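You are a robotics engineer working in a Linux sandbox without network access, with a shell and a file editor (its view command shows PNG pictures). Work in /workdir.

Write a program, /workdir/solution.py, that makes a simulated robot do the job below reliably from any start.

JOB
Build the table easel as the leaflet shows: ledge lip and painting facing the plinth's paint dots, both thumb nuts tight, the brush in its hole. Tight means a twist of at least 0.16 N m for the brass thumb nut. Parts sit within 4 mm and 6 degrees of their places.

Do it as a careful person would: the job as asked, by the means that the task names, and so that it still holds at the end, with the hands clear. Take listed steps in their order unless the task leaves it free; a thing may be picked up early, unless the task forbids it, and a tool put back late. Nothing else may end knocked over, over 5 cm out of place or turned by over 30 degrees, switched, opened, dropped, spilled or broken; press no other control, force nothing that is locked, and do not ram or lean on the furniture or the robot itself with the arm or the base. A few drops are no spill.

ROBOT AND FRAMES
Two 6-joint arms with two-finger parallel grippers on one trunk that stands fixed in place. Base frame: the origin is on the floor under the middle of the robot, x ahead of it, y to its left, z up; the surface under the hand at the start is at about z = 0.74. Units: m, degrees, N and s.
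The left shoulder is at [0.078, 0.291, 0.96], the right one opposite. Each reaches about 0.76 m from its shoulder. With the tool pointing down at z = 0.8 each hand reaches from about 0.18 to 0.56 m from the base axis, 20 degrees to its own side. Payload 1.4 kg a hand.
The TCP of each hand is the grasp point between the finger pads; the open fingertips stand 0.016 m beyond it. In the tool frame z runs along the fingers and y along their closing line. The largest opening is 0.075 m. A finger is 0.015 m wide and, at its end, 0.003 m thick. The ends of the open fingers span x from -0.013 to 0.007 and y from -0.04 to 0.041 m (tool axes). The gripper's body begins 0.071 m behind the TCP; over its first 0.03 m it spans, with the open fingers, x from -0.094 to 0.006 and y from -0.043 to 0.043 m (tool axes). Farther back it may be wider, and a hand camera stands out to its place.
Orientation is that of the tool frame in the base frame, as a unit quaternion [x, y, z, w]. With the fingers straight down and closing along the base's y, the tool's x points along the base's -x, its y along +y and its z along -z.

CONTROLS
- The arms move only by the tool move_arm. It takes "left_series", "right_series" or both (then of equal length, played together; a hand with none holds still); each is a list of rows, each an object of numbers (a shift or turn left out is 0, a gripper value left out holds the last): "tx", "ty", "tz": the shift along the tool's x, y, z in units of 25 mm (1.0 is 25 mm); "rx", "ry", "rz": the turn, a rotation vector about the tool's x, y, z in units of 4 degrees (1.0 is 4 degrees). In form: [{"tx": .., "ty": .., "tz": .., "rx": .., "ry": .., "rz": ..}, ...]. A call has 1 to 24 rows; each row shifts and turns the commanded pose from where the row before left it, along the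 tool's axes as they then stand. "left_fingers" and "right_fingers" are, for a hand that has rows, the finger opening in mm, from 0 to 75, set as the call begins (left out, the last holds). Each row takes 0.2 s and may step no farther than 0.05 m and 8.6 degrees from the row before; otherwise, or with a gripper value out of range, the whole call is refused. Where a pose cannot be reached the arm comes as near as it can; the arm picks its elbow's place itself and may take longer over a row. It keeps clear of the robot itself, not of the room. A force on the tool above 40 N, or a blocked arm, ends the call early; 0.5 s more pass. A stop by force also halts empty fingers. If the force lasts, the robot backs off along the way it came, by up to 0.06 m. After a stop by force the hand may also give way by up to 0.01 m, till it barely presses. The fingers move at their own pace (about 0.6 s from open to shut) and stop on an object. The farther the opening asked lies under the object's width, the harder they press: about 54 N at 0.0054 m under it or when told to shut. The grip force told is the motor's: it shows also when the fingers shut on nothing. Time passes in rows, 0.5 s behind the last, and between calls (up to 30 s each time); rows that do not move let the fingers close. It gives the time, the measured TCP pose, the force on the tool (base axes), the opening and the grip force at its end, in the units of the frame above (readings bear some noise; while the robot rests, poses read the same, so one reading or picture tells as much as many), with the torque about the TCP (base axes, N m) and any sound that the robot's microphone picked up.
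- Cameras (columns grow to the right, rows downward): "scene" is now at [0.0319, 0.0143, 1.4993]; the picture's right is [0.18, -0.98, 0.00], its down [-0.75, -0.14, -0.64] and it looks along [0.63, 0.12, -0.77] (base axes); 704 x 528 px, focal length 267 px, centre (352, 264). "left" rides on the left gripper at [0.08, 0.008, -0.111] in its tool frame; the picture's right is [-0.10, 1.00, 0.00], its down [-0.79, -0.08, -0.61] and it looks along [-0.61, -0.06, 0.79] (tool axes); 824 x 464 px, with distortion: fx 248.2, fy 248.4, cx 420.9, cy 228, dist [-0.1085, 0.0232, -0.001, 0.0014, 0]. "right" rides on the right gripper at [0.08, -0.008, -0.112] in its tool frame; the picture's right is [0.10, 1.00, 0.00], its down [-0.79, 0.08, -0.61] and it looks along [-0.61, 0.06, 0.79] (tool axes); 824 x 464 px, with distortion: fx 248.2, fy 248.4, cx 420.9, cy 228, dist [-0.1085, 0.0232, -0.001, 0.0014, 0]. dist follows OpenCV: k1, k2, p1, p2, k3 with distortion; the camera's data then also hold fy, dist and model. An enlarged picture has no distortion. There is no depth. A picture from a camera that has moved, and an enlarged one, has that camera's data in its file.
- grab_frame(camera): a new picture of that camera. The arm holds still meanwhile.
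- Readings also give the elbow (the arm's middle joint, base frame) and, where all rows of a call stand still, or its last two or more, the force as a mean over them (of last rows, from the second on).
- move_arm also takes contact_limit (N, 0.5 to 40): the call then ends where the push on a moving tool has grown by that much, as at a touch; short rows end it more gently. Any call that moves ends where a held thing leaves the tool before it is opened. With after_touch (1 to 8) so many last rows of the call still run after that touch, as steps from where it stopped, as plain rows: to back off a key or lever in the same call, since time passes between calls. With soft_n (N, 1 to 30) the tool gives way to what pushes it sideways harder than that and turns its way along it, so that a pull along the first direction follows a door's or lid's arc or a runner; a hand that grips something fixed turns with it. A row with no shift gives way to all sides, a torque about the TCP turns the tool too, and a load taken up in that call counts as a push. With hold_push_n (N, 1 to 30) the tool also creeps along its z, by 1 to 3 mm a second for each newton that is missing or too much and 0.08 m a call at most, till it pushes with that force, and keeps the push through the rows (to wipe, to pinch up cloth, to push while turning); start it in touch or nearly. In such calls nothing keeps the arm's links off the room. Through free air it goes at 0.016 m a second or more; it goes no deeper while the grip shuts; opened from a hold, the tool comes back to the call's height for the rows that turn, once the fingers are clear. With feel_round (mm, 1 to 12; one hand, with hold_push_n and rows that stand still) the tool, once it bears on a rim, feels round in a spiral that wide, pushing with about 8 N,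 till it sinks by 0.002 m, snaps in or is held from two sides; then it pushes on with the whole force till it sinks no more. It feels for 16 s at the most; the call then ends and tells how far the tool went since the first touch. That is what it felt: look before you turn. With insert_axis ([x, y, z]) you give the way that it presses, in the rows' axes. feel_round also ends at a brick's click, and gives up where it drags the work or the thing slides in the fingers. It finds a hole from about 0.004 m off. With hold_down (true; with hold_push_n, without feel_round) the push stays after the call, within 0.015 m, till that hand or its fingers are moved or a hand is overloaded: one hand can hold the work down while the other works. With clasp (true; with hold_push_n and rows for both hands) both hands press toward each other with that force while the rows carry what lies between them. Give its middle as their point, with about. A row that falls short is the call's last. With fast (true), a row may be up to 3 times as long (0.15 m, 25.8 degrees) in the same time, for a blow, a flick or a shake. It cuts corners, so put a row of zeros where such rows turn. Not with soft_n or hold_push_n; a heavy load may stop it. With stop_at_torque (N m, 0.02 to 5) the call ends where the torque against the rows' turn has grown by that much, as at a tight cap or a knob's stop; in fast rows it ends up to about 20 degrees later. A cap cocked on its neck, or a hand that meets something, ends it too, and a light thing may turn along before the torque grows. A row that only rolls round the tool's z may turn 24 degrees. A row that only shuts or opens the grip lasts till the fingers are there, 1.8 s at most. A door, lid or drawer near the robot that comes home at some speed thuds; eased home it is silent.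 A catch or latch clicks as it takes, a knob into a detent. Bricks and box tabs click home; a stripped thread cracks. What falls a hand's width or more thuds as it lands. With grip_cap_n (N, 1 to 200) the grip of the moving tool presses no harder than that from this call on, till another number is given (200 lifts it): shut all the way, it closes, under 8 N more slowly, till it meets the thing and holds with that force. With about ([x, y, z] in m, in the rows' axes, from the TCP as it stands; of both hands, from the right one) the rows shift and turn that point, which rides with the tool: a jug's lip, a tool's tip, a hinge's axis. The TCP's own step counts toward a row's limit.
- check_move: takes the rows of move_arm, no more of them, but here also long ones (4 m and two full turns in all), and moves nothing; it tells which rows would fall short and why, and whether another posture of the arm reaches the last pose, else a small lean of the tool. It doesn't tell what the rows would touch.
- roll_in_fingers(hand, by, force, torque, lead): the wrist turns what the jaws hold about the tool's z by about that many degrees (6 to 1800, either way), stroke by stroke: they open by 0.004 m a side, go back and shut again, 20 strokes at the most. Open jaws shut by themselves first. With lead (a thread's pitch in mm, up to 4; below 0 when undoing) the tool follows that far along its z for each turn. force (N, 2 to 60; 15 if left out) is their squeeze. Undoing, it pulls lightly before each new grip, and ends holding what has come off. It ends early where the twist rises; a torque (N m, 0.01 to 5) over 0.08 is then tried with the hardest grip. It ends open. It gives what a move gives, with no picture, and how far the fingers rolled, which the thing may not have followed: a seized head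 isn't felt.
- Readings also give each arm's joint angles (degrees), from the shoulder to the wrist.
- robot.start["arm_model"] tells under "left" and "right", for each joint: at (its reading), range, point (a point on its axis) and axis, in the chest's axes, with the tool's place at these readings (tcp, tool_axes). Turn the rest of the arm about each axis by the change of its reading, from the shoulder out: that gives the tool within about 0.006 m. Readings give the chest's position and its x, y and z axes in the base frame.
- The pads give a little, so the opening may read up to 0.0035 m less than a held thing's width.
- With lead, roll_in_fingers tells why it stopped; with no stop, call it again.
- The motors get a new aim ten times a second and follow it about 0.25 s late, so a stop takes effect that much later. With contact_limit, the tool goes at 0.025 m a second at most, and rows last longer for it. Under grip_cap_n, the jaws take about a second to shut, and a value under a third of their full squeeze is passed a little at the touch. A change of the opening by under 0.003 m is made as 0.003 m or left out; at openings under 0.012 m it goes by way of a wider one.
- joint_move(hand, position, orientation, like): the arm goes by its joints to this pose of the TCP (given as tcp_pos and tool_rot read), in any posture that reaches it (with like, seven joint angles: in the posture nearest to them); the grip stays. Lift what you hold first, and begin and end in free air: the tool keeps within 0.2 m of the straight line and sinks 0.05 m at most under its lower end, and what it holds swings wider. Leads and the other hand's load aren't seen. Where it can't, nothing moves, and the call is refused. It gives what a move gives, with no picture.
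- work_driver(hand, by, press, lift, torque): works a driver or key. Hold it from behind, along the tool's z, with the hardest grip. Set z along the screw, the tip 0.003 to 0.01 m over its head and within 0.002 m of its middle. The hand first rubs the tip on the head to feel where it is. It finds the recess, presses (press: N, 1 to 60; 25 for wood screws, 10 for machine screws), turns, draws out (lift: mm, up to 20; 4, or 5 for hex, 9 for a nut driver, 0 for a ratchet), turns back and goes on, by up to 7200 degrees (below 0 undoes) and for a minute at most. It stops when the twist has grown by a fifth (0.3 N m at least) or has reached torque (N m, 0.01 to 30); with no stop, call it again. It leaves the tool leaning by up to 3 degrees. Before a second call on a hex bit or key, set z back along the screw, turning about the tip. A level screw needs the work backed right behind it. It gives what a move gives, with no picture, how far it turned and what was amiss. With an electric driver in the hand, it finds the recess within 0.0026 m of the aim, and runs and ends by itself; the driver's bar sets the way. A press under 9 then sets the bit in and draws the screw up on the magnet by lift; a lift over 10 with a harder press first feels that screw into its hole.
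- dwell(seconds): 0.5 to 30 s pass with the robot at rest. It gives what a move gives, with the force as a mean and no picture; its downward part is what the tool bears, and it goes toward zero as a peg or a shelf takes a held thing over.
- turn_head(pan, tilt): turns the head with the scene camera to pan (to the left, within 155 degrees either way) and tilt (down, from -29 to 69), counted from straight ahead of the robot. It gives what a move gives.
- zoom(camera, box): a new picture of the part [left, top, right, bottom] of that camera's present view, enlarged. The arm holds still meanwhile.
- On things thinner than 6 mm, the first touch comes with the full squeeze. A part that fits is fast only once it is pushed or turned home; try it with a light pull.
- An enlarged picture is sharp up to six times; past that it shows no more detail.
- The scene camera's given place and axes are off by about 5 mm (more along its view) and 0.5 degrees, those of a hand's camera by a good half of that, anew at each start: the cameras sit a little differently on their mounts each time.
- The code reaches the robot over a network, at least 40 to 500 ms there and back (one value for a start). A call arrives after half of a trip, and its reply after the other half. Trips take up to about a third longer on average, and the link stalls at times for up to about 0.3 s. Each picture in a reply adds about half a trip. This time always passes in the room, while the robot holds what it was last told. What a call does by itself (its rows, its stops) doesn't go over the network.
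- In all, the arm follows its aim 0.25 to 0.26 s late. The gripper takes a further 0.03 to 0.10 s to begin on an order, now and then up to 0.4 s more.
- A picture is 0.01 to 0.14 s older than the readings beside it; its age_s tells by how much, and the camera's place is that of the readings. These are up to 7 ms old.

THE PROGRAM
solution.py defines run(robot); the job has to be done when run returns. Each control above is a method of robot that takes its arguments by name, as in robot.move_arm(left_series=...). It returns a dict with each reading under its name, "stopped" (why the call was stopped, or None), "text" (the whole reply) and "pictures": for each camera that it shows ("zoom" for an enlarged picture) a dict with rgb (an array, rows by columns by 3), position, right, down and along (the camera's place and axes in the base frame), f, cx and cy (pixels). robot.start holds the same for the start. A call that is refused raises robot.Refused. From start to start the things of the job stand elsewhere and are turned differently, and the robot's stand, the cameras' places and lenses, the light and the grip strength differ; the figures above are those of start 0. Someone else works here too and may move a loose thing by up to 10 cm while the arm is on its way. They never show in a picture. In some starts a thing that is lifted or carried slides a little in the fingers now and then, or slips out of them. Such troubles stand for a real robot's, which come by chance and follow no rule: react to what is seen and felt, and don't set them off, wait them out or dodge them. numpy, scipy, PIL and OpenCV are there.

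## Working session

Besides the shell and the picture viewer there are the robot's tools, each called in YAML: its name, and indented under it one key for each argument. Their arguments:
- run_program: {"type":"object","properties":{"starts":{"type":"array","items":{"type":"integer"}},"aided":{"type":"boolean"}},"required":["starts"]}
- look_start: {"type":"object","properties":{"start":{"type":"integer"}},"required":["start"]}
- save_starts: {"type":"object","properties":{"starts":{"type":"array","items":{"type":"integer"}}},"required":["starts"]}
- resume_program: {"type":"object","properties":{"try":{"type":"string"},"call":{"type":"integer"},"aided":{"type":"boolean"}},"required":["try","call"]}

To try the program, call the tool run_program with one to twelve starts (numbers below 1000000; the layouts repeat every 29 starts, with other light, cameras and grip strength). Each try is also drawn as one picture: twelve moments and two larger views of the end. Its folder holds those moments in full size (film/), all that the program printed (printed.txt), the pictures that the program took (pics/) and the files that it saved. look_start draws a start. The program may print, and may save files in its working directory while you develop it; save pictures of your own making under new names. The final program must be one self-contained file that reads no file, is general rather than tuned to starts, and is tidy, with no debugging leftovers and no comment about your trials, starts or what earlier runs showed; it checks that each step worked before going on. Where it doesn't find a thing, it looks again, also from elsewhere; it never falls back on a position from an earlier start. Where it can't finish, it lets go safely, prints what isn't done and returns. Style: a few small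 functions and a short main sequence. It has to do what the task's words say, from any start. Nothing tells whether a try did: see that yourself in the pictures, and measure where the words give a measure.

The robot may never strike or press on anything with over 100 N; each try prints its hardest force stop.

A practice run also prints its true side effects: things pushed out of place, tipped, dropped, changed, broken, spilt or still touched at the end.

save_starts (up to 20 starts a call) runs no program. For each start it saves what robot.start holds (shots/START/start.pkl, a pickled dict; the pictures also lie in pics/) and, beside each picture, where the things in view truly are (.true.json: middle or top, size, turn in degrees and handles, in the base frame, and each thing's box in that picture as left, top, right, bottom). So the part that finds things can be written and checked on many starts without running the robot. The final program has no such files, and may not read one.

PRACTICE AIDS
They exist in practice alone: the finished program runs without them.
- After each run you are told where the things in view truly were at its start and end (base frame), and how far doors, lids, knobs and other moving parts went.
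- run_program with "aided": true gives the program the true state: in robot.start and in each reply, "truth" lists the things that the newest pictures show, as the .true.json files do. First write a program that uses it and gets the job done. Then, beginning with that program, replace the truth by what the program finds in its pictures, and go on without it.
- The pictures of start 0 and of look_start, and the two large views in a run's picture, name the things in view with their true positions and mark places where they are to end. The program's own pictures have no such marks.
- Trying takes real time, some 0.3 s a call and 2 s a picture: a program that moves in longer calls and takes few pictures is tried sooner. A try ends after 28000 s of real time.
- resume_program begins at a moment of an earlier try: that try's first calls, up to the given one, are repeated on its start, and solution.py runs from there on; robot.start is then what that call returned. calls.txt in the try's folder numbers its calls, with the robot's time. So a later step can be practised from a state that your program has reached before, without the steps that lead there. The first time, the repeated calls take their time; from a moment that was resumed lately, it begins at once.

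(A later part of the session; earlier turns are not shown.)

```bash
cd /workdir; cat src/h_skills.py src/i_fit.py
```

```text
# ---------------------------------------------------------------- taking up and setting down

IN_HAND = np.array([1.5, 0.4, 1.5, 0.8, 1.5, 0.8])  # how a part may lie when it is gripped, in the tool's axes
SLID = np.array([5, 0.3, 5, 0.6, 7, 0.6])  # and how it may slide in the fingers later
WORK_X = 365.0  # the plinth is drawn this near, to bring the whole easel within reach


def room_for(shape, way, margin):
    low, high = np.sort(apply(way, shape.corners), 0)[[0, -1]] + [[-margin], [margin]]
    return Shape(12).solid(box((low[0], high[0]), (low[1], high[1]), (3, 60)))


class Handler(Bench):
    def choose(self, thing, seat=None, T=None):
        """The cost, arm and grasp that are best for taking the thing from where it lies, or from T, to a seat."""
        plans, fixed = [], self.bodies(thing, *self.arms)
        for arm in self.arms:
            costs = pick_costs(arm, thing.kind, thing.pose() if T is None else T, fixed)
            usable = np.flatnonzero(np.isfinite(costs))
            if seat is None:
                costs += GRASPS[thing.kind].undercut
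            elif len(usable):
                held = GRASPS[thing.kind].held[usable]
                costs[usable] += place_costs(arm, thing.kind, self.plinth.pose() @ seat, held, fixed)[0]
            plans.append((costs.min(), arm, costs.argmin()))
        return min(plans, key=lambda plan: plan[0])

    def pick(self, thing, seat=None):
        """Takes the thing up, if possible in a way that suits the seat. Gives the arm that holds it."""
        cost, arm, grasp = self.choose(thing, seat)
        if np.isinf(cost):
            cost, arm, grasp = self.choose(thing)
        if np.isinf(cost):
            self.make_room(thing)
            return self.pick(thing, seat)
        grasps = GRASPS[thing.kind]
        self.park(self.other(arm))
        arm.fingers(grasps.opening)
        self.go(arm, arm.joints(backed_off(thing.pose() @ grasps.taken[grasp])))
        thing.loosen(2 * NUDGED)
        for distance in (20, 0):
            if not self.see(thing, arm.camera):
                thing.lose()
                self.locate(thing)
                raise Trouble(f'the {thing.kind} was not where it had been')
            tool = backed_off(thing.pose() @ grasps.taken[grasp], distance)
            arm.line(tool, 8)
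        arm.settle(tool, 2, [1, 1, 1])
        arm.fingers(0, 10.0 if grasps.skew[grasp] else 200.0)
        if not -4 < arm.width() - grasps.width < 4 + abs(grasps.skew[grasp]) / 2:
            arm.fingers(grasps.opening)
            thing.loosen(10 * NUDGED)
            raise Trouble(f'the {thing.kind} was not gripped')
        lying = inv(arm.pose()) @ thing.pose() @ grasps.taken[grasp]
        arm.held = thing.put(arm.pose() @ shift(lying[0, 3], 0, lying[2, 3]) @ inv(grasps.held[grasp]), IN_HAND, arm)
        lifted = shift(z=35) @ arm.pose()
        if grasps.skew[grasp]:
            with contextlib.suppress(Trouble):
                arm.line(shift(z=-15) @ lifted, 6)
            arm.fingers(0)
        arm.line(lifted, 6)
        self.check_grip(arm)
        return arm

    def make_room(self, thing):
        """Moves away the loose part that keeps the hands from the thing."""
        for other in self.parts:
            if other.known and other.seat is None and 0 < norm((other.pose() - thing.pose())[:3, 3]) < 200:
                other.known = False
                helps = np.isfinite(self.choose(thing)[0])
                other.known = True
                if helps and np.isfinite(self.choose(other)[0]):
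                    return self.set_down(self.pick(other), keep_free=[(room_for(thing.shape, UP, 70), thing.pose())])
        self.fetch(thing)

    def fetch(self, thing):
        """Hooks the shut fingertips behind a thing that cannot be gripped where it lies, and draws it away."""
        def hooks(way):
            corners = apply(thing.pose(), thing.shape.corners)
            tip = corners.mean(0) + way * (((corners - corners.mean(0)) @ way).max() + 10)
            return shift(*tip[:2], corners[:, 2].min() + 7) @ postures @ shift(z=-16)

        fixed, plans = self.bodies(thing, *self.arms), []
        postures = products(pointing(ALL_ROUND, range(0, 66, 8)), turn('z', [0, 90, -90, 110, -110]))
        for arm, way in itertools.product(self.arms, turn('z', np.arange(-90, 91, 22.5))[:, :3, 0]):
            lane = shift(*np.outer(-way, np.arange(10, 71, 10))) @ shift(z=4) @ thing.pose()
            pull = 10 * np.cumprod(clearance([(thing.shape, lane)], fixed, 2.0) > 0).sum()
            if pull >= 30:
                tools, far = hooks(way), norm(apply(inv(arm.shoulder) @ lane[0], np.zeros((1, 3))))
                costs = strain(arm, [shift(z=35) @ tools, tools, shift(*-pull * way) @ tools], 0, fixed,
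                               abs(postures[:, :3, 1] @ way) > 0.7 * abs(postures[:, :3, 0] @ way))
                plans.append((costs.min() + far / 5 - pull / 30, arm, way, pull, costs.argmin()))
        cost, arm, way, pull, best = min(plans, key=lambda plan: plan[0], default=[np.inf] * 5)
        if np.isfinite(cost):
            self.park(self.other(arm))
            arm.fingers(0)
            self.go(arm, arm.joints(shift(z=35) @ hooks(way)[best]))
            self.see(thing, arm.camera)
            arm.settle(hooks(way)[best], 3, [1, 1, 1])
            arm.line(shift(*-pull * way) @ hooks(way)[best], 5)
            arm.line(shift(*5 * way) @ shift(z=45) @ arm.pose())
        thing.lose()
        raise Trouble(f'the {thing.kind} was out of reach')

    def holds(self, arm):
        return arm.held is not None and arm.grips(GRASPS[arm.held.kind].width)

    def check_grip(self, arm):
        """Looks at how the part lies in the fingers, and feels whether it is still there."""
        if not self.holds(arm):
            raise Trouble(f'the {arm.held.kind} slipped out of the fingers')
        view = self.look(arm.camera, arm.held)
        for size in (0.2, 1, 2):
            arm.held.loosen(size * SLID)
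            if self.observe(arm.held, view):
                break

    def release(self, arm):
        thing = arm.held
        arm.relax()
        arm.fingers(GRASPS[thing.kind].width + 14)
        arm.held = None
        return thing.put(thing.pose(), [2, 2, 2, 1, 1, 3])

    def withdraw(self, arm):
        """Draws the empty hand back by the freest way."""
        T = arm.pose()
        ways = np.array([backed_off(T, 50), T @ shift(z=-50), shift(z=50) @ T])
        stages = [T @ twist(part * untwist(inv(T) @ ways)) for part in (0.4, 0.7, 1)]
        solved = [arm.solve(stage) for stage in stages]
        merit = sum(clearance(arm.bodies(q), self.bodies(arm), 6.0) + np.minimum(room, 0) * 3 for q, room in solved)
        q, room = arm.solve(between(T, ways[merit.argmax()], 8))
        if room[0] > -2:
            arm.follow(q[np.cumprod(room > -2, dtype=bool)], 8)

    def free_spots(self, thing, fixed):
        """Poses in which the thing would lie on the table or on a board, with room around it."""
        way = RESTS[thing.kind][0][0]
        low, high = np.sort(apply(way, thing.shape.corners), 0)[[0, -1]]
        x, y, angle = rng.uniform([200, -450, 0], [600, 650, 360], (1500, 3)).T
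        spots = shift(x, y, TABLE + rng.choice([0, 8], len(x))) @ turn('z', angle)
        below = apply(spots, box((low[0] - 8, high[0] + 8), (low[1] - 8, high[1] + 8), [-3]))
        borne = np.any([(shape.distance(apply(inv(T), below)) < 0).all(1) for shape, T in fixed], 0)
        spots = spots[borne & (below[..., 0].min(1) > belief.table_front + 15)]
        return spots[clearance([(room_for(thing.shape, way, 18), spots)], fixed, 2.0) > 0] @ shift(z=-low[2]) @ way

    def set_down(self, arm, seat=None, keep_free=()):
        """Lays the held part on a free spot, if possible one from which it can be taken to its seat."""
        thing, fixed = arm.held, self.bodies(arm.held, *self.arms)
        spots = self.free_spots(thing, fixed + list(keep_free))
        if thing.kind == 'brush':
            fingers = inv(thing.own())[:3, 2]
            spots = spots @ turn('z', -90 - np.degrees(np.arctan2(fingers[1], fingers[0])))
        tools = spots @ inv(thing.own())
        gaps = np.maximum(0, 1.5 + apply(spots, thing.shape.corners)[..., 2].min(1)
                          - apply(tools, hand_shape(GRASPS[thing.kind].width).corners)[..., 2].min(1))
        tools = shift(z=gaps) @ tools
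        costs = strain(arm, [tools, backed_off(tools), shift(z=35) @ tools], GRASPS[thing.kind].width + 14, fixed)
        costs += norm(spots[:, :2, 3] - [WORK_X, self.plinth.pose()[1, 3]], axis=1) / 100
        ranked = np.argsort(costs)[:min(25, np.isfinite(costs).sum())]
        if not len(ranked):
            raise Trouble(f'there is no room to set the {thing.kind} down')
        best = next((i for i in ranked if seat is None or np.isfinite(self.choose(thing, seat, spots[i])[0])), ranked[0])
        spot = spots[best]
        self.park(self.other(arm))
        self.go(arm, arm.joints(shift(z=35) @ tools[best]))
        self.check_grip(arm)
        arm.line(shift(z=gaps[best] - 4) @ spot @ inv(thing.own()), 4)
        self.release(arm).put(shift(*thing.pose()[:2, 3] - spot[:2, 3]) @ spot, [2, 2, 2, 1, 1, 3])
        self.withdraw(arm)

    def recover(self):
        """Frees the hands after a step that did not work."""
        for arm in self.arms:
            if self.holds(arm):
                self.set_down(arm)
            elif arm.held:
                self.release(arm).lose()
            elif 5 < arm.width() < 35 and arm.reply[arm.name + '_grip_force'] > 3:
                arm.fingers(arm.opening + 14)
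            if clearance(arm.bodies(arm.q[None]), self.bodies(arm))[0] < 12:
                self.withdraw(arm)


# ---------------------------------------------------------------- fitting a part

class Fitter(Handler):
    takers, rim = (), 0  # the fitted things that the part in hand is to go into or over, and the height where it meets them

    def waggle(self, thing, degrees):
        """Allows for the play of the uprights in the plinth, with which the whole easel sways."""
        if thing is self.plinth:
            return thing.loosen(degrees * NUDGED)
        foot = inv(shift(*thing.seat[:2, 3], -10)) @ thing.base
        sways = untwist(inv(foot) @ np.array([turn('x', degrees), turn('y', degrees)]) @ foot)
        belief.fade(thing.slots, 1, sways.T @ sways)
        thing.loosen(degrees * np.array([0.7, 0.7, 0.3, 0.3 + (thing.kind != 'upright'), 0.3, 0.7]))

    def meet(self, thing, seat, kind):
        """Takes the things of this kind as those that the part is to meet next."""
        self.takers = [t for t in self.things if t.kind == kind
                       and (t is self.plinth or t.seat is not None and abs(t.seat[1, 3] - seat[1, 3]) < 100)]
        self.rim = seat[2, 3] + thing.shape.low[2] + FITTINGS[thing.kind].mouths[kind]
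        for taker in self.takers:
            if taker.parent:
                self.waggle(taker.put(self.plinth.pose() @ taker.seat, [0.7, 0.7, 0.7, 0.3, 0.3, 0.5], self.plinth), 1)

    def goal(self, seat):
        """The seat in the base frame, moved to where the things that take the part are seen to stand."""
        ends = [(t, np.array([[POST_X, y, self.rim]])) for t in self.takers for y in (-POST_Y, POST_Y)
                if t.parent and max(abs(y - t.seat[1, 3]), abs(y - seat[1, 3])) < 100]
        if ends:
            moved = np.vstack([apply(t.own() @ inv(t.seat), end) - end for t, end in ends])
            seat = shift(*moved.mean(0)[:2]) @ seat @ turn('z', np.degrees((moved[0, 0] - moved[-1, 0]) / (2 * POST_Y)))
        return self.plinth.pose() @ seat

    def off(self, thing, seat):
        """How far the thing's foot lies off where it would be on its seat."""
        return ((thing.pose() - self.goal(seat)) @ shift(z=thing.shape.low[2]))[:3, 3]

    def inspect(self, thing, seat):
        """Looks at the thing and at what takes it, with every camera that has it in view. Counts the sightings."""
        foot = apply(thing.pose(), thing.shape.points[thing.shape.points[:, 2] < thing.shape.low[2] + 50])
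        around, views = np.vstack([foot + [0, 0, -25], foot + [30, 30, 0], foot - [30, 30, 0]]), []
        for camera in [arm.camera for arm in sorted(self.arms, key=lambda arm: arm.held is None)] + [self.head]:
            lens, T = self.lenses[camera.kind], inv(camera.pose()) @ thing.pose()
            if sight_test(lens, camera, thing.shape, self.screens(thing))(T, thing.shape.points).mean() > 0.12:
                whole = [apply(thing.pose(), thing.shape.points)] * (thing.parent is camera.parent)
                views.append(self.look(camera, points=np.vstack([around] + whole)))
        for taker in self.takers:
            self.waggle(taker, 0.3)
            for view in views:
                self.observe(taker, view)
        if thing.seat is not None:
            return sum([self.observe(thing, view) for view in views])
        for size in (0.06, 1):
            thing.loosen(size * SLID)
            sightings = sum([self.observe(thing, view) for view in views])
            if sightings >= min(len(views), 2):
                break
        return sightings

    def line_up(self, arm, seat, height):
        """Brings the held part to rest at a height above its seat, till it is seen to be right over it."""
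        thing = arm.held
        for _ in range(3):
            tool = shift(z=height) @ self.goal(seat) @ inv(thing.own())
            if norm((tool - arm.pose())[:3, 3]) > 5:
                arm.line(shift(z=4) @ tool, 8)
            arm.settle(tool, tip=thing.own() @ shift(z=thing.shape.low[2]))
            self.inspect(thing, seat)
            if norm(self.off(thing, seat)[:2]) < 1:
                break

    def carry(self, arm, seat, lowest):
        """Brings the held part over its seat, and the other hand's camera beside it."""
        thing, fitting = arm.held, FITTINGS[arm.held.kind]
        above, low = (shift(z=z) @ self.goal(seat) @ inv(thing.own()) for z in (fitting.depth + 15, lowest))
        self.go(arm, arm.joints(above))
        self.check_grip(arm)
        foot = apply(thing.pose(), some(thing.shape.points[thing.shape.points[:, 2] < thing.shape.low[2] + 3], 8))
        sides = apply(thing.pose(), 1.04 * some(thing.shape.points[thing.shape.points[:, 2] < thing.shape.low[2] + 40], 24))
        self.watch(self.other(arm), np.vstack([foot - [0, 0, 5], foot - [0, 0, 12], sides]), arm.camera.pose()[:3, 3],
                   arm.bodies(arm.joints(low)) * (fitting.depth > 40))

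    def press(self, arm, seat, height, force=0, sway=0):
        """Lowers the held part toward a height above its seat, pushing and circling. Gives the height it is at."""
        thing, now = arm.held, self.off(arm.held, seat)[2]
        part = np.linspace(0, 1, 13 if sway else int(abs(now - height) / 3) + 3)[1:]
        x, y = sway * abs(np.sin(np.pi * part)) ** 0.5 * [np.cos(4 * np.pi * part), np.sin(4 * np.pi * part)]
        poses = shift(x, y, now + part * (height - now)) @ self.goal(seat)
        arm.trace(arm.joints(poses @ inv(thing.own())), (0, 0, -force), thing.own() @ shift(z=thing.shape.low[2]))
        return self.off(thing, seat)[2]

    def enter(self, arm, seat, mouth, free):
        """Gets the held part past a rim. If it hangs free, it is first lined up by sight; where it catches, it is
        moved in circles, and then lifted and tried at places round about."""
        def dips(x, y):
            if x or y or not free:
                self.press(arm, shift(x, y) @ seat, mouth + 7)
            return self.press(arm, shift(x, y) @ seat, mouth - 8) < inside

        thing, inside = arm.held, max(mouth - 5, 2.5)
        for radius in (0, 0, 1.8, 3.2, 0, 2.4):
            if free:
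                self.line_up(arm, seat, mouth + 5)
            if not any(dips(*offset) for offset in circle(0, 0, radius, 1 + int(2.5 * radius))):
                self.press(arm, seat, mouth - 8, 1, 3 + radius / 2)
            self.inspect(thing, seat)
            if self.off(thing, seat)[2] < inside:
                return
        raise Trouble(f'the {thing.kind} does not go in')

    def lower(self, arm, seat, height):
        """Slides the held part down to a height above its seat, shaking it where it binds."""
        now, stalls = self.off(arm.held, seat)[2], 0
        while now > height + 2 + stalls:
            aim = max(now - (8 if stalls else 15), height - 2)
            before, now = now, self.press(arm, seat, aim, 2 * stalls, 2 * (stalls > 0))
            stalls = stalls + 1 if now > before - 4 else 0
            if stalls > 1 and now < FITTINGS[arm.held.kind].slide / 2:
                return
            if stalls > 3:
                raise Trouble(f'the {arm.held.kind} binds')

    def confirm(self, arm, thing):
        """Makes sure that the thing is on its seat."""
        self.takers = ()
        for again in range(3):
            if again:
                self.park(self.other(arm))
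                self.watch(arm, apply(thing.pose(), some(thing.shape.points, 16)))
                self.waggle(thing, 1)
            if self.inspect(thing, thing.seat):
                return
        thing.lose()
        raise Trouble(f'the {thing.kind} is not on its seat')

    def insert(self, arm, seat):
        """Puts the held part on its seat; where the grasp does not allow that, sets it down for a new one."""
        thing, fitting = arm.held, FITTINGS[arm.held.kind]
        cost, turned, lowest = (values[0] for values in place_costs(
            arm, thing.kind, self.plinth.pose() @ seat, inv(thing.own())[None], self.bodies(thing, *self.arms), -2))
        if np.isinf(cost):
            return self.set_down(arm, seat)
        seat = seat @ turned
        (kind, mouth), *later = fitting.mouths.items()
        self.meet(thing, seat, kind)
        self.carry(arm, seat, lowest)
        self.inspect(thing, seat)
        try:
            if fitting.depth > mouth + 10:
                arm.settle(shift(z=fitting.depth + 8) @ self.goal(seat) @ inv(thing.own()), 2)
            self.enter(arm, seat, mouth, True)
            for kind, mouth in later:
                self.meet(thing, seat, kind)
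                self.inspect(thing, seat)
                self.lower(arm, seat, mouth + 6)
                self.enter(arm, seat, mouth, False)
            if fitting.slide:
                self.takers = ()
            self.lower(arm, seat, lowest)
        except Trouble:
            if self.holds(arm):
                arm.line(shift(z=fitting.depth + 12 - self.off(thing, seat)[2]) @ arm.pose(), 5)
                raise
        self.release(arm).put(self.goal(seat), [0.5, 0.5, 1, 0.7, 0.7, 1], self.plinth).seat = seat
        self.withdraw(arm)
        self.confirm(arm, thing)
```

```bash
cd /workdir; cat src/j_job.py src/z_debug.py; cat dev/st.py; cat dev/build.sh; cat dev/lg
```

```text
# ---------------------------------------------------------------- the steps of the job

TIGHT = 0.3  # N m beyond the friction of a free nut
NUT_HEIGHT = 178.0


class Builder(Fitter):
    fast = ()  # the nuts that are tight

    def clear_lane(self):
        """Moves parts away that lie where the plinth is to be drawn."""
        T = self.plinth.pose()
        lane = shift(np.linspace(WORK_X - T[0, 3] - 12, 0, 4)) @ T
        hook = T @ shift(45)
        for thing in [t for t in self.parts if t.known and t.seat is None]:
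            ahead = (inv(T) @ thing.pose())[0, 3] < 60
            blocking = clearance([(self.plinth.shape, lane if ahead else hook[None])], [(thing.shape, thing.pose())])
            if blocking.min() < 2 and (ahead or abs(thing.pose()[1, 3] - T[1, 3]) < 70):
                self.set_down(self.pick(thing), keep_free=[(self.plinth.shape, P) for P in [*lane, hook]])

    def draw_plinth(self):
        """Hooks the open fingertips behind the plinth and draws it near."""
        def hook(x):
            edge = shift(x, self.plinth.pose()[1, 3], TABLE + 26) @ shift(70)
            return edge @ pointing(0, tilts) @ shift(-7, 0, 16 / np.cos(np.radians(tilts)) - 16)

        self.mind_plinth()
        if self.plinth.pose()[0, 3] < WORK_X + 18:
            return
        self.clear_lane()
        tilts = np.arange(5.0, 55, 5)
        start, end = hook(self.plinth.pose()[0, 3] + 12), hook(WORK_X)
        fixed = self.bodies(self.plinth, *self.arms)
        costs = np.array([strain(arm, [shift(z=45) @ start, start, end], 75, fixed) + tilts / 15 for arm in self.arms])
        side, best = np.unravel_index(costs.argmin(), costs.shape)
        if np.isinf(costs.min()):
            raise Trouble('the plinth is out of reach')
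        arm = self.arms[side]
        self.park(self.other(arm))
        arm.fingers(75)
        self.go(arm, arm.joints(shift(z=45) @ start[best]))
        if not self.see(self.plinth, arm.camera):
            raise Trouble('the plinth was not where it had been')
        arm.line(hook(self.plinth.pose()[0, 3] + 12)[best], 8)
        before = arm.pose()
        arm.trace(arm.joints(between(before, end[best], 20)), np.outer(np.minimum(np.arange(20) / 4, 1), [-8, 0, -5]))
        self.plinth.put(shift(arm.pose()[0, 3] - before[0, 3] + 12) @ self.plinth.pose(), [8, 8, 0, 0, 0, 5])
        arm.line(shift(15) @ arm.pose())
        arm.line(shift(z=45) @ arm.pose())
        self.see(self.plinth, arm.camera)
        self.park(arm)
        self.mind_plinth()
        if self.plinth.pose()[0, 3] > WORK_X + 18:
            raise Trouble('the plinth did not come near enough')

    def next_part(self, kind):
        """The part and the seat to go on with, paired so that the other seat can be served too."""
        parts = [t for t in self.parts if t.kind == kind]
        loose = [t if t.known else self.locate(t) for t in parts if t.seat is None]
        seats = [seat for seat in FITTINGS[kind].seats
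                 if not any(t.seat is not None and abs(t.seat[1, 3] - seat[1, 3]) < 1 for t in parts)]
        if len(loose) == 1:
            return loose[0], seats[0]
        costs = np.array([[min(self.choose(t, seat)[0], 30) for seat in seats] for t in loose])
        pairs = [(0, 0), (1, 1)] if np.trace(costs) < np.trace(costs[::-1]) else [(0, 1), (1, 0)]
        part, seat = min(pairs, key=lambda pair: costs[pair])
        return loose[part], seats[seat]

    def fit(self, kind, count=1):
        """Fits parts of this kind till so many are on their seats."""
        for _ in range(4):
            if sum(t.kind == kind and t.seat is not None for t in self.parts) >= count:
                return
            thing, seat = self.next_part(kind)
            arm = self.pick(thing, seat)
            self.mind_plinth()
            self.insert(arm, seat)
        raise Trouble(f'no grasp brings the {kind} to its seat')

    def plan_strokes(self, centre):
        """The arm, the tilt and the widest run of falling headings at which a hand can turn a nut."""
        plans, headings = [], np.arange(270, -271, -7.5)
        for arm, tilt in itertools.product(self.arms, (13, 18, 8)):
            tools = centre @ pointing(headings, tilt) @ shift(z=-11)
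            usable = np.isfinite(strain(arm, [shift(z=-7) @ tools, shift(z=12) @ tools], 42, [])).tolist()
            runs = [list(run) for ok, run in itertools.groupby(range(len(headings)), usable.__getitem__) if ok]
            if runs:
                run = max(runs, key=len)
                run = run[max(0, len(run) - 23) // 2:][:23]
                plans.append((len(run) - abs(tilt - 13) / 2, arm, tilt, headings[run]))
        if not plans or max(plan[0] for plan in plans) < 4:
            raise Trouble('the nut is out of reach')
        return max(plans, key=lambda plan: plan[0])[1:]

    def stroke(self, arm, grip, headings, readings):
        """Turns the gripped nut, by small steps once it resists. Notes the torques, and tells whether it is tight."""
        heading = headings[0]
        while heading > headings[-1] + 1:
            free = np.median(readings)
            if min(readings[-2:]) > free + TIGHT:
                return True
            aim = headings[-1] if max(readings[-2:]) < free + 0.09 else heading - 3
            path = np.linspace(heading, aim, int((heading - aim) / 7.6) + 3)[1:]
            arm.trace(arm.joints(grip(path)), (0, 0, -1), **{'stop_at_torque': 0.15} if heading - aim > 3 else {})
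            stopped = arm.reply['stopped']
            heading = path[abs(arm.joints(grip(path)) - arm.q).max(1).argmin()] if stopped else aim
            readings.append(free + 0.15 if stopped else arm.torque())
        return False

    def tighten(self, nut):
        """Screws the nut down, half a turn at a time, till it is tight."""
        def grip(heading):
            return shift(z=sunk) @ centre @ pointing(heading, tilt) @ shift(z=-11)

        self.mind_plinth()
        centre, sunk = shift(*nut.pose()[:3, 3]) @ shift(z=2.5), 0
        arm, tilt, headings = self.plan_strokes(centre)
        self.park(self.other(arm))
        arm.fingers(44)
        self.go(arm, arm.joints(shift(z=12) @ grip(headings[0])[0]))
        self.see(nut, arm.camera)
        centre = shift(*(nut.pose() + self.plinth.pose() @ nut.seat)[:2, 3] / 2, centre[2, 3])
        arm.line(grip(headings[0])[0], 4)
        readings, tight, floor = [0.06] * 40, False, self.plinth.pose()[2, 3] + NUT_HEIGHT + 2.5 - centre[2, 3]
        for _ in range(int(3600 / np.ptp(headings))):
            arm.settle(grip(headings[0])[0], 2.5, [1, 1, 1])
            arm.fingers(0)
            if not arm.grips(GRASPS['nut'].width):
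                raise Trouble('the nut was not gripped')
            tight = self.stroke(arm, grip, headings, readings)
            arm.relax()
            arm.fingers(44)
            if tight:
                break
            sunk = max(sunk - np.ptp(headings) / 360, min(floor, 0))
            arm.trace(arm.joints(grip(headings[::-1])))
        nut.seat = shift(*nut.seat[:2, 3], NUT_HEIGHT)
        nut.put(shift(z=floor - 2.5) @ centre, [2, 2, 1, 1, 1, 0], self.plinth)
        self.withdraw(arm)
        self.confirm(arm, nut)
        if not tight:
            raise Trouble('the nut does not become tight')

    def fasten(self, count):
        """Puts the next nut on its stud and tightens it."""
        self.fit('nut', count)
        self.tighten(next(t for t in self.parts if t.kind == 'nut' and t.seat is not None and t not in self.fast))
        self.fast = [t for t in self.parts if t.kind == 'nut' and t.seat is not None]

    def attempt(self, step, *arguments, tries=7):
        for again in range(tries):
            try:
                if again:
                    self.recover()
                return step(*arguments)
            except (Trouble, self.robot.Refused) as trouble:
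                problem = trouble
        raise Trouble(problem)

    def clear_away(self):
        self.park(*self.arms)


def run(robot):
    job = Builder(robot)
    steps = [('finding the parts', job.survey),
             ('calibrating the left arm', job.calibrate, job.arms[0]),
             ('calibrating the right arm', job.calibrate, job.arms[1]),
             ('drawing the plinth near', job.draw_plinth),
             ('first upright', job.fit, 'upright'), ('second upright', job.fit, 'upright', 2),
             ('first spacer', job.fit, 'spacer'), ('second spacer', job.fit, 'spacer', 2),
             ('ledge', job.fit, 'ledge'), ('canvas', job.fit, 'canvas'),
             ('clamp bar', job.fit, 'clamp bar'), ('top rail', job.fit, 'rail'),
             ('first nut', job.fasten, 1), ('second nut', job.fasten, 2),
             ('brush', job.fit, 'brush'), ('moving the hands away', job.clear_away)]
    for number, (name, *step) in enumerate(steps):
        try:
            job.attempt(*step)
        except Trouble as trouble:
            print(f'Stopped: {trouble}. Not done:', ', '.join(step[0] for step in steps[number:]))
            with contextlib.suppress(Trouble):
                job.attempt(job.recover, tries=2)
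                job.attempt(job.clear_away, tries=2)
            return
    print('The easel is built.')

# ======== DEBUG ========
import pickle, time, os, sys, traceback
np.set_printoptions(precision=1, suppress=True, linewidth=200, formatter={'float_kind': lambda v: '%.1f' % v})
LOG = open('log.txt', 'w', buffering=1); ST = dict(calls=0, t=0, pics=0, truth=None, n=0)
def log(*a): print('[%d %.0fs]' % (ST['calls'], ST['t']), *a, file=LOG)
class Spy:
    def __init__(s, r): s.r = r; s.start = r.start; s.Refused = r.Refused
    def __getattr__(s, n):
        def f(**k):
            out = getattr(s.r, n)(**k); ST['calls'] += 1; ST['t'] = out.get('time_s', ST['t'])
            if ST['t'] > ST.get('limit', 2150): raise TimeoutError
            if out.get('pictures'): ST['pic'] = list(out['pictures'].values())[0]; ST['truth'] = out.get('truth')
            odd = {a: b for a, b in out.items() if not a.startswith(('left_', 'right_', 'chest', 'head', 'left joints', 'right joints')) and a not in ('text', 'time_s', 'pictures', 'truth', 'stopped') and n == 'move_arm'}
            if odd or out.get('stopped'): log('   REPLY', n, str(out.get('stopped'))[:90], {a: b for a, b in odd.items() if not a.startswith('stopped')}, [(h, out[h + '_joint angles'], out[h + '_ft_force']) for h in ('left', 'right') if h + '_series' in k and 'torque grew' not in str(out.get('stopped'))])
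            return out
        return f
_vi = View.__init__
def _v(self, picture, camera):
    _vi(self, picture, camera); self.im = picture['rgb'].copy(); ST['pics'] += 1; self.no = ST['pics']; self.pic = picture
View.__init__ = _v
_sg = sighting
def sighting(view, thing, T, cov, bodies):
    out = _sg(view, thing, T, cov, bodies); ST.setdefault('sg', []).append((out, view, T, bodies)); return out
def _draw(view, thing, T, bodies, col):
    e = thing.shape.edges[showing(thing.shape.edges, T)]; e = e[sight_test(view, view.camera, thing.shape, bodies)(T, e[:, 0])]
    for x, y in view.pixels(apply(T, e[:, 0])): cv2.circle(view.im, (int(x * 16), int(y * 16)), 12, col, -1, cv2.LINE_AA, 4)
    cv2.imwrite('v%03d.jpg' % view.no, view.im[..., ::-1])
def _data(view, thing, out, bodies):
    here = inv(view.camera.pose())
    with open('fits.pkl', 'ab') as f: pickle.dump((view.no, thing.kind, view.camera.kind, out, {k: v for k, v in view.pic.items() if k != 'rgb'}, view.camera.parent.q if view.camera.parent else None, thing.parent is not None and thing.parent is view.camera.parent, view.camera.pose(), thing.pose()), f)
_ob = Bench.observe
def _o(self, thing, view, *a, **k):
    ST['sg'] = []; before = thing.pose(); ok = _ob(self, thing, view, *a, **k)
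    out, _, T, bodies = max(ST['sg'], key=lambda s: s[0][0]); d = untwist(inv(T) @ out[1])
    d = np.r_[before[:3, :3] @ d[:3], before[:3, :3] @ d[3:]]
    log('  obs', thing.kind, view.camera.kind, 'v%d' % view.no, 'OK' if ok else 'FAIL', '%.2f' % out[0], d, '->', thing.pose()[:3, 3])
    if not ok: _draw(view, thing, T, bodies, (0, 255, 255))
    _draw(view, thing, out[1], bodies, (255, 0, 255) if ok else (255, 0, 0)); _data(view, thing, out, bodies); return ok
Bench.observe = _o
_se = search
def search(thing, views, centre, reach, bodies, *a, **k):
    ST['sg'] = []; sc = _se(thing, views, centre, reach, bodies, *a, **k)
    log('  search', thing.kind, views[0].camera.kind, 'v%d' % views[0].no, '%.2f' % sc, untwist(thing.pose()) if thing.known else None)
    if thing.known:
        for v in views: _draw(v, thing, inv(v.camera.pose()) @ thing.pose(), bodies, (255, 0, 255))
    return sc
_st = Arm.settle
def _s(self, T, *a, **k):
    c = ST['calls']; r = _st(self, T, *a, **k); log('  settle', ST['calls'] - c, (self.pose() - T)[:3, 3], untwist(inv(T) @ self.pose())[3:], 'droop', self.droop); return r
Arm.settle = _s
_tr = Arm.trace
def _t(self, path, force=(0, 0, 0), *a, **k):
    q0 = self.q
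    try: return _tr(self, path, force, *a, **k)
    finally:
        with open('moves.pkl', 'ab') as f: pickle.dump(dict(call=ST['calls'], t=ST['t'], arm=self.name, q0=q0, path=np.float32(path[-4:]), aim=joint_angles(self.side, self.aim), q=self.q, droop=self.droop, force=np.abs(force).max(), held=self.held and self.held.kind, by=[f.name for f in traceback.extract_stack()[-4:-1]], ft=self.reply[self.name + '_ft_force'], stop=self.reply.get('stopped'), x=belief.x[self.slots]), f)
Arm.trace = _t
_pr = Builder.press
def _p(self, arm, seat, *a, **k):
    r = _pr(self, arm, seat, *a, **k); t = arm.held
    log('  press', np.array(a[:3]), k, '->', self.off(t, seat), untwist(inv(self.goal(seat)) @ t.pose())[3:], arm.reply[arm.name + '_ft_force']); return r
Builder.press = _p
_in = Builder.inspect
def _i(self, t, seat):
    r = _in(self, t, seat); log('  inspect', t.kind, r, self.off(t, seat), untwist(inv(self.goal(seat)) @ t.pose())[3:]); return r
Builder.inspect = _i
def _wrap(cls, name, before=None, after=None):
    f = getattr(cls, name)
    def g(self, *a, **k):
        if before: before(self, *a, **k)
        r = f(self, *a, **k)
        if after: after(self, r, *a, **k)
        return r
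    setattr(cls, name, g)
_wrap(Builder, 'choose', after=lambda s, r, t, seat=None, T=None: T is None and log('  choose', t.kind, t.pose()[:3, 3], None if seat is None else seat[1, 3], '%.1f' % r[0], r[1].name, 'tilt %d skew %d' % (180 - lean(GRASPS[t.kind].held[r[2]]), GRASPS[t.kind].skew[r[2]])))
_wrap(Builder, 'pick', after=lambda s, r, t, *a, **k: log('PICKED', t.kind, r.name, 'w %.1f' % r.width(), untwist(inv(t.own()))[:3]))
_wrap(Builder, 'set_down', lambda s, a, *b, **k: ST.update(sd=a.held), lambda s, r, *a, **k: log('SETDOWN', ST['sd'].kind, untwist(ST['sd'].pose())))
_wrap(Builder, 'confirm', after=lambda s, r, a, t: log('SEATED', t.kind, t.own()[:3, 3], untwist(inv(t.seat) @ t.own())))
_wrap(Builder, 'watch', after=lambda s, r, a, *b, **k: log('  watch', a.name, r, a.camera.pose()[:3, 3]))
_wrap(Builder, 'plan_strokes', after=lambda s, r, c: log('STROKES', r[0].name, r[1], r[2][[0, -1]]))
_wrap(Builder, 'stroke', lambda s, a, g, h, rd: ST.update(n=len(rd), e=(a.pose() - g(h[0])[0])[:3, 3]), lambda s, r, a, g, h, rd: log('  stroke', r, ST['e'], (a.pose() - g(h[0])[0])[:3, 3], ' '.join('%.2f' % v for v in rd[ST['n']:])))
_wrap(Builder, 'calibrate', after=lambda s, r, a: log('CAL', a.name, belief.x[a.slots][:18], s.plinth.pose()[:3, 3]))
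_wrap(Builder, 'draw_plinth', after=lambda s, r: log('PLINTH', untwist(s.plinth.pose())))
_at = Builder.attempt
def _a(self, step, *a, **k):
    ST['step'] = ST.get('step', -1) + 1
    if ST['step'] < ST.get('skip', 0): return
    if ST['step'] > ST.get('last', 99): return
    if ST['step']: save(self, 's%d' % ST['step'])
    log('STEP', ST['step'], step.__name__, [x for x in a if not isinstance(x, Arm)], 'cpu %d' % time.process_time())
    return _at(self, step, *a, **k)
Builder.attempt = _a
def _ti(self, *a):
    Exception.__init__(self, *a); log('TROUBLE', *a, [f.name for f in traceback.extract_stack()[-7:-1] if f.name not in ('g', '_a')]); ST.setdefault('troubles', []).append(str(a[0])[:50])
Trouble.__init__ = _ti
def main(robot, state=None, last=99):
    global Builder
    robot = Spy(robot); ST['last'] = last
    if state:
        b = restore(Builder, robot, state); ST['skip'] = int(state.split('/s')[-1].split('.')[0]); Builder = lambda robot: b
    try: _run(robot)
    except TimeoutError: print('TIMEOUT at step', ST['step'])
    except Exception: log(traceback.format_exc()); print('EXC')
    log('END cpu %d' % time.process_time()); print(len(ST.get('troubles', [])), 'troubles')
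_run = run
def save(bench, name):
    th = lambda t: None if t is None else t.name if isinstance(t, Arm) else bench.things.index(t)
    S = dict(x=belief.x, P=belief.P, things=[(t.kind, t.slots, t.base, th(t.parent), {k: v for k, v in vars(t).items() if k not in ('kind', 'slots', 'base', 'parent', 'shape')}) for t in bench.things], head=(bench.head.slots, bench.head.base), lenses={k: vars(v) for k, v in bench.lenses.items()},
             arms=[{**{k: v for k, v in vars(a).items() if k not in ('robot', 'camera', 'held')}, 'cam': (a.camera.slots, a.camera.base), 'held': th(a.held)} for a in bench.arms], calls=ST['calls'],
             extra={k: v for k, v in vars(bench).items() if isinstance(v, (np.ndarray, float, int))}, fast=[th(t) for t in bench.fast])
    pickle.dump(S, open(name + '.state', 'wb')); log('SAVED', name) if name[0] != 's' else 0
def restore(cls, robot, path):
    S = pickle.load(open(path, 'rb')); b = cls.__new__(cls); b.robot = robot; belief.x, belief.P = S['x'], S['P']; ST['calls'] = S['calls']; vars(b).update(S['extra'])
    def mk(kind, slots, base, parent=None):
        t = Thing.__new__(Thing); t.kind, t.shape, t.slots, t.base, t.parent = kind, SHAPES.get(kind), slots, base, parent; t.seat = None; return t
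    b.things = [mk(*t[:3]) for t in S['things']]; b.head = mk('scene', *S['head']); b.arms = []; b.lenses = {}
    for k, v in S['lenses'].items(): b.lenses[k] = Lens.__new__(Lens); vars(b.lenses[k]).update(v)
    for d in S['arms']:
        a = Arm.__new__(Arm); vars(a).update(d); a.robot = robot; a.camera = mk(a.name, *d['cam'], a); a.held = None if d['held'] is None else b.things[d['held']]; b.arms.append(a)
    for t, d in zip(b.things, S['things']): t.parent = None if d[3] is None else b.arms[d[3] == 'right'] if isinstance(d[3], str) else b.things[d[3]]; vars(t).update(d[4])
    b.plinth, b.parts = b.things[0], b.things[2:2 + len(PARTS)]
    b.room = next(t for t in b.things if t.kind == 'room'); belief.table_front = b.room.pose()[0, 3] - 235; b.fast = [b.things[i] for i in S['fast']]
    return b
# helpers: load src + restore a state offline
import sys,os,glob,pickle
sys.path.insert(0,'/workdir/dev')
os.chdir('/tmp')
exec(''.join(open(f).read() for f in sorted(glob.glob('/workdir/src/*.py'))))
def moves(run):
    out=[];f=open('/workdir/runs/'+run+'/moves.pkl','rb')
    try:
        while 1: out.append(pickle.load(f))
    except EOFError: return out
def fits(run):
    out=[];f=open('/workdir/runs/'+run+'/fits.pkl','rb')
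    try:
        while 1: out.append(pickle.load(f))
    except EOFError: return out
def state(run,n): return restore(Builder,None,'/workdir/runs/%s/s%d.state'%(run,n))
def name(shape): return next((k for k,v in SHAPES.items() if v is shape),'link%d'%LINKS.index(shape) if shape in LINKS else 'hand')
#!/bin/bash
cd /workdir/src; cat [a-y]_*.py z_debug.py ${1:+../dev/$1} > ../solution.py; python3 -m py_compile ../solution.py && wc -l ../solution.py
#!/bin/bash
# compact log: lg RUN [pattern to drop]
f=$(ls -d /workdir/runs/$1* | head -1)/log.txt; grep -v "obs.* OK \|${2:-zzzz}" $f | cut -c1-170
```

```bash
cd /workdir; ls runs | tail -14; for r in 033_start7 033_start2; do echo == $r; grep -n "STEP\|TROUBLE\|PICKED\|SETDOWN\|SEATED\|REPLY" runs/$r/log.txt | grep -v "torque grew" | cut -c1-190; done
```

```text
032_start11
032_start4
033_start14
033_start15
033_start16
033_start17
033_start18
033_start19
033_start2
033_start29
033_start30
033_start33
033_start35
033_start7
== 033_start7
1:[0 0s] STEP 0 survey [] cpu 1
18:[8 6s] STEP 1 g [] cpu 16
30:[37 68s] STEP 2 g [] cpu 19
42:[65 116s] STEP 3 g [] cpu 22
49:[76 131s] PICKED spacer right w 29.0 [-0.2 -1.3 9.7]
51:[83 148s] SETDOWN spacer [374.0 -108.1 759.5 0.0 0.0 0.5]
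56:[94 173s] STEP 4 fit ['upright'] cpu 25
66:[103 187s] PICKED upright right w 15.0 [-0.3 2.1 21.8]
97:[127 217s] SEATED upright [25.0 -84.7 81.5] [0.3 0.0 -1.5 0.0 0.0 0.0]
98:[127 217s] STEP 5 fit ['upright', 2] cpu 29
104:[139 241s] PICKED upright right w 15.0 [-0.1 4.6 20.4]
142:[168 281s] SEATED upright [25.1 85.1 80.9] [0.1 -0.1 -2.1 -0.0 0.0 0.1]
143:[168 281s] STEP 6 fit ['spacer'] cpu 34
153:[181 311s] PICKED spacer left w 29.0 [-7.0 0.0 7.5]
186:[209 357s] SEATED spacer [24.9 85.1 12.7] [-0.1 0.1 0.7 -0.1 -0.0 0.3]
187:[209 357s] STEP 7 fit ['spacer', 2] cpu 44
193:[222 382s] PICKED spacer right w 29.4 [-6.2 -0.1 13.0]
223:[247 421s] SEATED spacer [25.1 -85.0 12.0] [-0.0 -0.1 -0.0 0.1 0.0 -0.1]
224:[247 421s] STEP 8 fit ['ledge'] cpu 48
230:[260 445s] PICKED ledge left w 53.9 [-10.8 30.1 10.5]
292:[293 484s]    REPLY move_arm None {'heard': 'thud'} [('left', [20.7, 13.6, 0.0, 107.2, 56.2, 84.2, 111.0], [-1.2, 1.2, -0.1])]
297:[297 486s] SEATED ledge [24.6 -0.1 31.0] [-0.4 -0.1 -1.0 0.1 0.3 0.0]
298:[297 486s] STEP 9 fit ['canvas'] cpu 54
305:[312 515s] PICKED canvas left w 11.2 [-0.1 -7.3 31.7]
308:[320 534s] SETDOWN canvas [470.5 65.0 790.0 0.0 0.0 164.7]
314:[330 547s] PICKED canvas left w 11.2 [0.1 2.7 38.6]
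359:[365 590s] SEATED canvas [25.0 -0.0 80.8] [0.0 -0.0 -1.2 0.0 0.0 -0.1]
360:[365 590s] STEP 10 fit ['clamp bar'] cpu 64
364:[370 599s] TROUBLE the clamp bar was not where it had been ['run', 'attempt', 'fit', 'pick']
370:[381 618s] PICKED clamp bar left w 31.1 [0.1 2.0 7.6]
452:[424 660s] SEATED clamp bar [23.6 -0.6 134.6] [-1.4 -0.6 -0.4 0.2 0.2 -0.1]
453:[424 660s] STEP 11 fit ['rail'] cpu 72
457:[429 670s] TROUBLE the rail was not where it had been ['run', 'attempt', 'fit', 'pick']
463:[444 696s] PICKED rail left w 22.7 [-0.1 -1.5 6.9]
720:[585 876s] TROUBLE the rail does not go in ['run', 'attempt', 'fit', 'insert', 'enter']
722:[594 897s] SETDOWN rail [425.7 606.9 744.6 0.0 0.0 -67.2]
728:[605 911s] PICKED rail left w 24.5 [0.6 -2.4 15.7]
769:[629 950s] TROUBLE the rail binds ['run', 'attempt', 'fit', 'insert', 'lower']
771:[637 968s] SETDOWN rail [536.5 106.6 744.6 -0.0 -0.0 -133.1]
777:[649 984s] PICKED rail left w 22.7 [-0.1 -3.1 13.4]
898:[708 1043s] SEATED rail [23.7 -5.1 165.5] [1.3 5.1 0.5 0.1 -0.2 -0.5]
899:[708 1043s] STEP 12 fasten [1] cpu 101
909:[721 1069s] PICKED nut right w 26.6 [0.6 -1.8 12.5]
948:[748 1095s] SEATED nut [24.5 -89.3 184.4] [4.1 -1.6 -0.6 0.4 0.6 -0.0]
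988:[858 1359s] SEATED nut [24.3 -84.8 177.3] [-0.7 0.2 -0.7 -0.1 0.1 0.7]
989:[858 1359s] STEP 13 fasten [2] cpu 109
992:[858 1359s] TROUBLE the nut was out of reach ['fasten', 'fit', 'pick', 'make_room', 'fetch']
997:[864 1364s] TROUBLE the nut was out of reach ['fasten', 'fit', 'pick', 'make_room', 'fetch']
1027:[901 1428s] PICKED brush right w 9.5 [2.3 9.8 15.2]
1029:[908 1442s] SETDOWN brush [533.9 35.5 746.0 90.4 -5.1 18.1]
1032:[908 1442s] TROUBLE the nut was out of reach ['pick', 'pick', 'make_room', 'fetch']
1036:[910 1448s] TROUBLE the nut was out of reach ['fasten', 'fit', 'pick', 'make_room', 'fetch']
1043:[919 1462s] TROUBLE the nut was not where it had been ['attempt', 'fasten', 'fit', 'pick']
1049:[928 1474s] PICKED nut right w 26.2 [-2.6 -10.4 13.1]
1075:[952 1504s] SEATED nut [23.7 85.8 184.0] [-1.3 0.8 -1.0 -0.1 -0.3 0.0]
1112:[1055 1760s] SEATED nut [24.8 84.6 178.1] [-0.2 -0.4 0.1 0.2 -0.0 0.8]
1113:[1055 1760s] STEP 14 fit ['brush'] cpu 128
1119:[1070 1786s] PICKED brush right w 9.5 [2.0 7.9 16.2]
1144:[1092 1819s] SEATED brush [-45.0 -84.9 48.9] [0.0 -0.1 1.4 0.1 0.4 -0.0]
1145:[1092 1819s] STEP 15 clear_away [] cpu 133
== 033_start2
1:[0 0s] STEP 0 survey [] cpu 1
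18:[8 7s] STEP 1 g [] cpu 16
30:[36 84s] STEP 2 g [] cpu 18
42:[65 143s] STEP 3 g [] cpu 20
48:[76 169s] STEP 4 fit ['upright'] cpu 20
58:[90 199s] PICKED upright right w 15.0 [-0.2 4.1 20.2]
113:[142 292s] SEATED upright [25.2 85.4 81.2] [0.4 -0.2 -1.8 -0.0 -0.1 0.1]
114:[142 292s] STEP 5 fit ['upright', 2] cpu 26
120:[154 321s] PICKED upright right w 15.0 [-0.3 3.9 -19.4]
166:[187 371s] SEATED upright [25.0 -84.8 79.9] [-0.0 -0.2 -3.1 0.0 0.0 0.2]
167:[187 371s] STEP 6 fit ['spacer'] cpu 31
177:[202 407s] PICKED spacer left w 29.1 [0.5 -4.7 13.0]
224:[242 487s] SEATED spacer [25.2 85.0 12.8] [-0.0 0.2 0.8 0.2 -0.0 0.1]
225:[242 487s] STEP 7 fit ['spacer', 2] cpu 38
231:[253 512s] PICKED spacer right w 29.1 [-4.9 -0.2 8.4]
285:[291 572s] SEATED spacer [24.7 -85.3 12.0] [-0.3 0.3 -0.0 0.1 0.1 -0.9]
286:[291 572s] STEP 8 fit ['ledge'] cpu 44
292:[302 598s] PICKED ledge left w 54.0 [-11.2 28.5 9.5]
365:[348 680s] SEATED ledge [24.7 -0.2 31.8] [-0.3 -0.2 -0.2 -0.1 0.4 0.0]
366:[348 680s] STEP 9 fit ['canvas'] cpu 50
372:[360 706s] PICKED canvas left w 11.0 [-0.3 21.6 38.7]
418:[393 760s] SEATED canvas [23.7 -0.1 80.4] [-1.3 -0.1 -1.6 -0.2 0.0 -0.5]
419:[393 760s] STEP 10 fit ['clamp bar'] cpu 56
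425:[404 786s] PICKED clamp bar left w 31.2 [-0.5 0.7 8.4]
507:[449 853s] SEATED clamp bar [22.8 0.9 135.3] [-2.2 0.9 0.3 -0.2 0.4 -0.3]
508:[449 853s] STEP 11 fit ['rail'] cpu 63
514:[462 883s] PICKED rail left w 23.0 [-0.5 -0.1 8.3]
600:[509 956s] SEATED rail [23.1 -1.7 165.2] [-1.9 -1.7 0.2 -0.1 0.3 -0.1]
601:[509 956s] STEP 12 fasten [1] cpu 71
611:[521 985s] PICKED nut right w 26.4 [-2.9 -1.9 12.6]
651:[549 1027s] SEATED nut [23.2 -85.6 185.3] [-1.8 -0.6 0.3 -0.2 0.1 -0.0]
689:[663 1339s] SEATED nut [23.8 -85.0 178.2] [-1.2 -0.0 0.2 0.1 -0.3 -0.3]
690:[663 1339s] STEP 13 fasten [2] cpu 79
695:[674 1372s] TROUBLE the nut was out of reach ['fasten', 'fit', 'pick', 'make_room', 'fetch']
702:[690 1406s] PICKED nut right w 26.4 [3.1 -4.8 8.7]
728:[718 1461s] SEATED nut [24.7 83.7 184.6] [1.3 -0.3 -0.4 0.2 0.2 -0.0]
733:[730 1490s] TROUBLE the nut was not gripped ['main', 'run', 'attempt', 'fasten', 'tighten']
771:[838 1793s] SEATED nut [24.4 84.6 178.2] [-0.6 -0.4 0.2 -0.1 -0.4 -0.2]
772:[838 1793s] STEP 14 fit ['brush'] cpu 88
778:[850 1820s] PICKED brush right w 10.1 [-1.8 -0.3 11.8]
820:[881 1870s] SEATED brush [-45.0 -84.8 49.4] [0.2 0.0 1.9 0.2 0.1 0.0]
821:[881 1870s] STEP 15 clear_away [] cpu 94
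```

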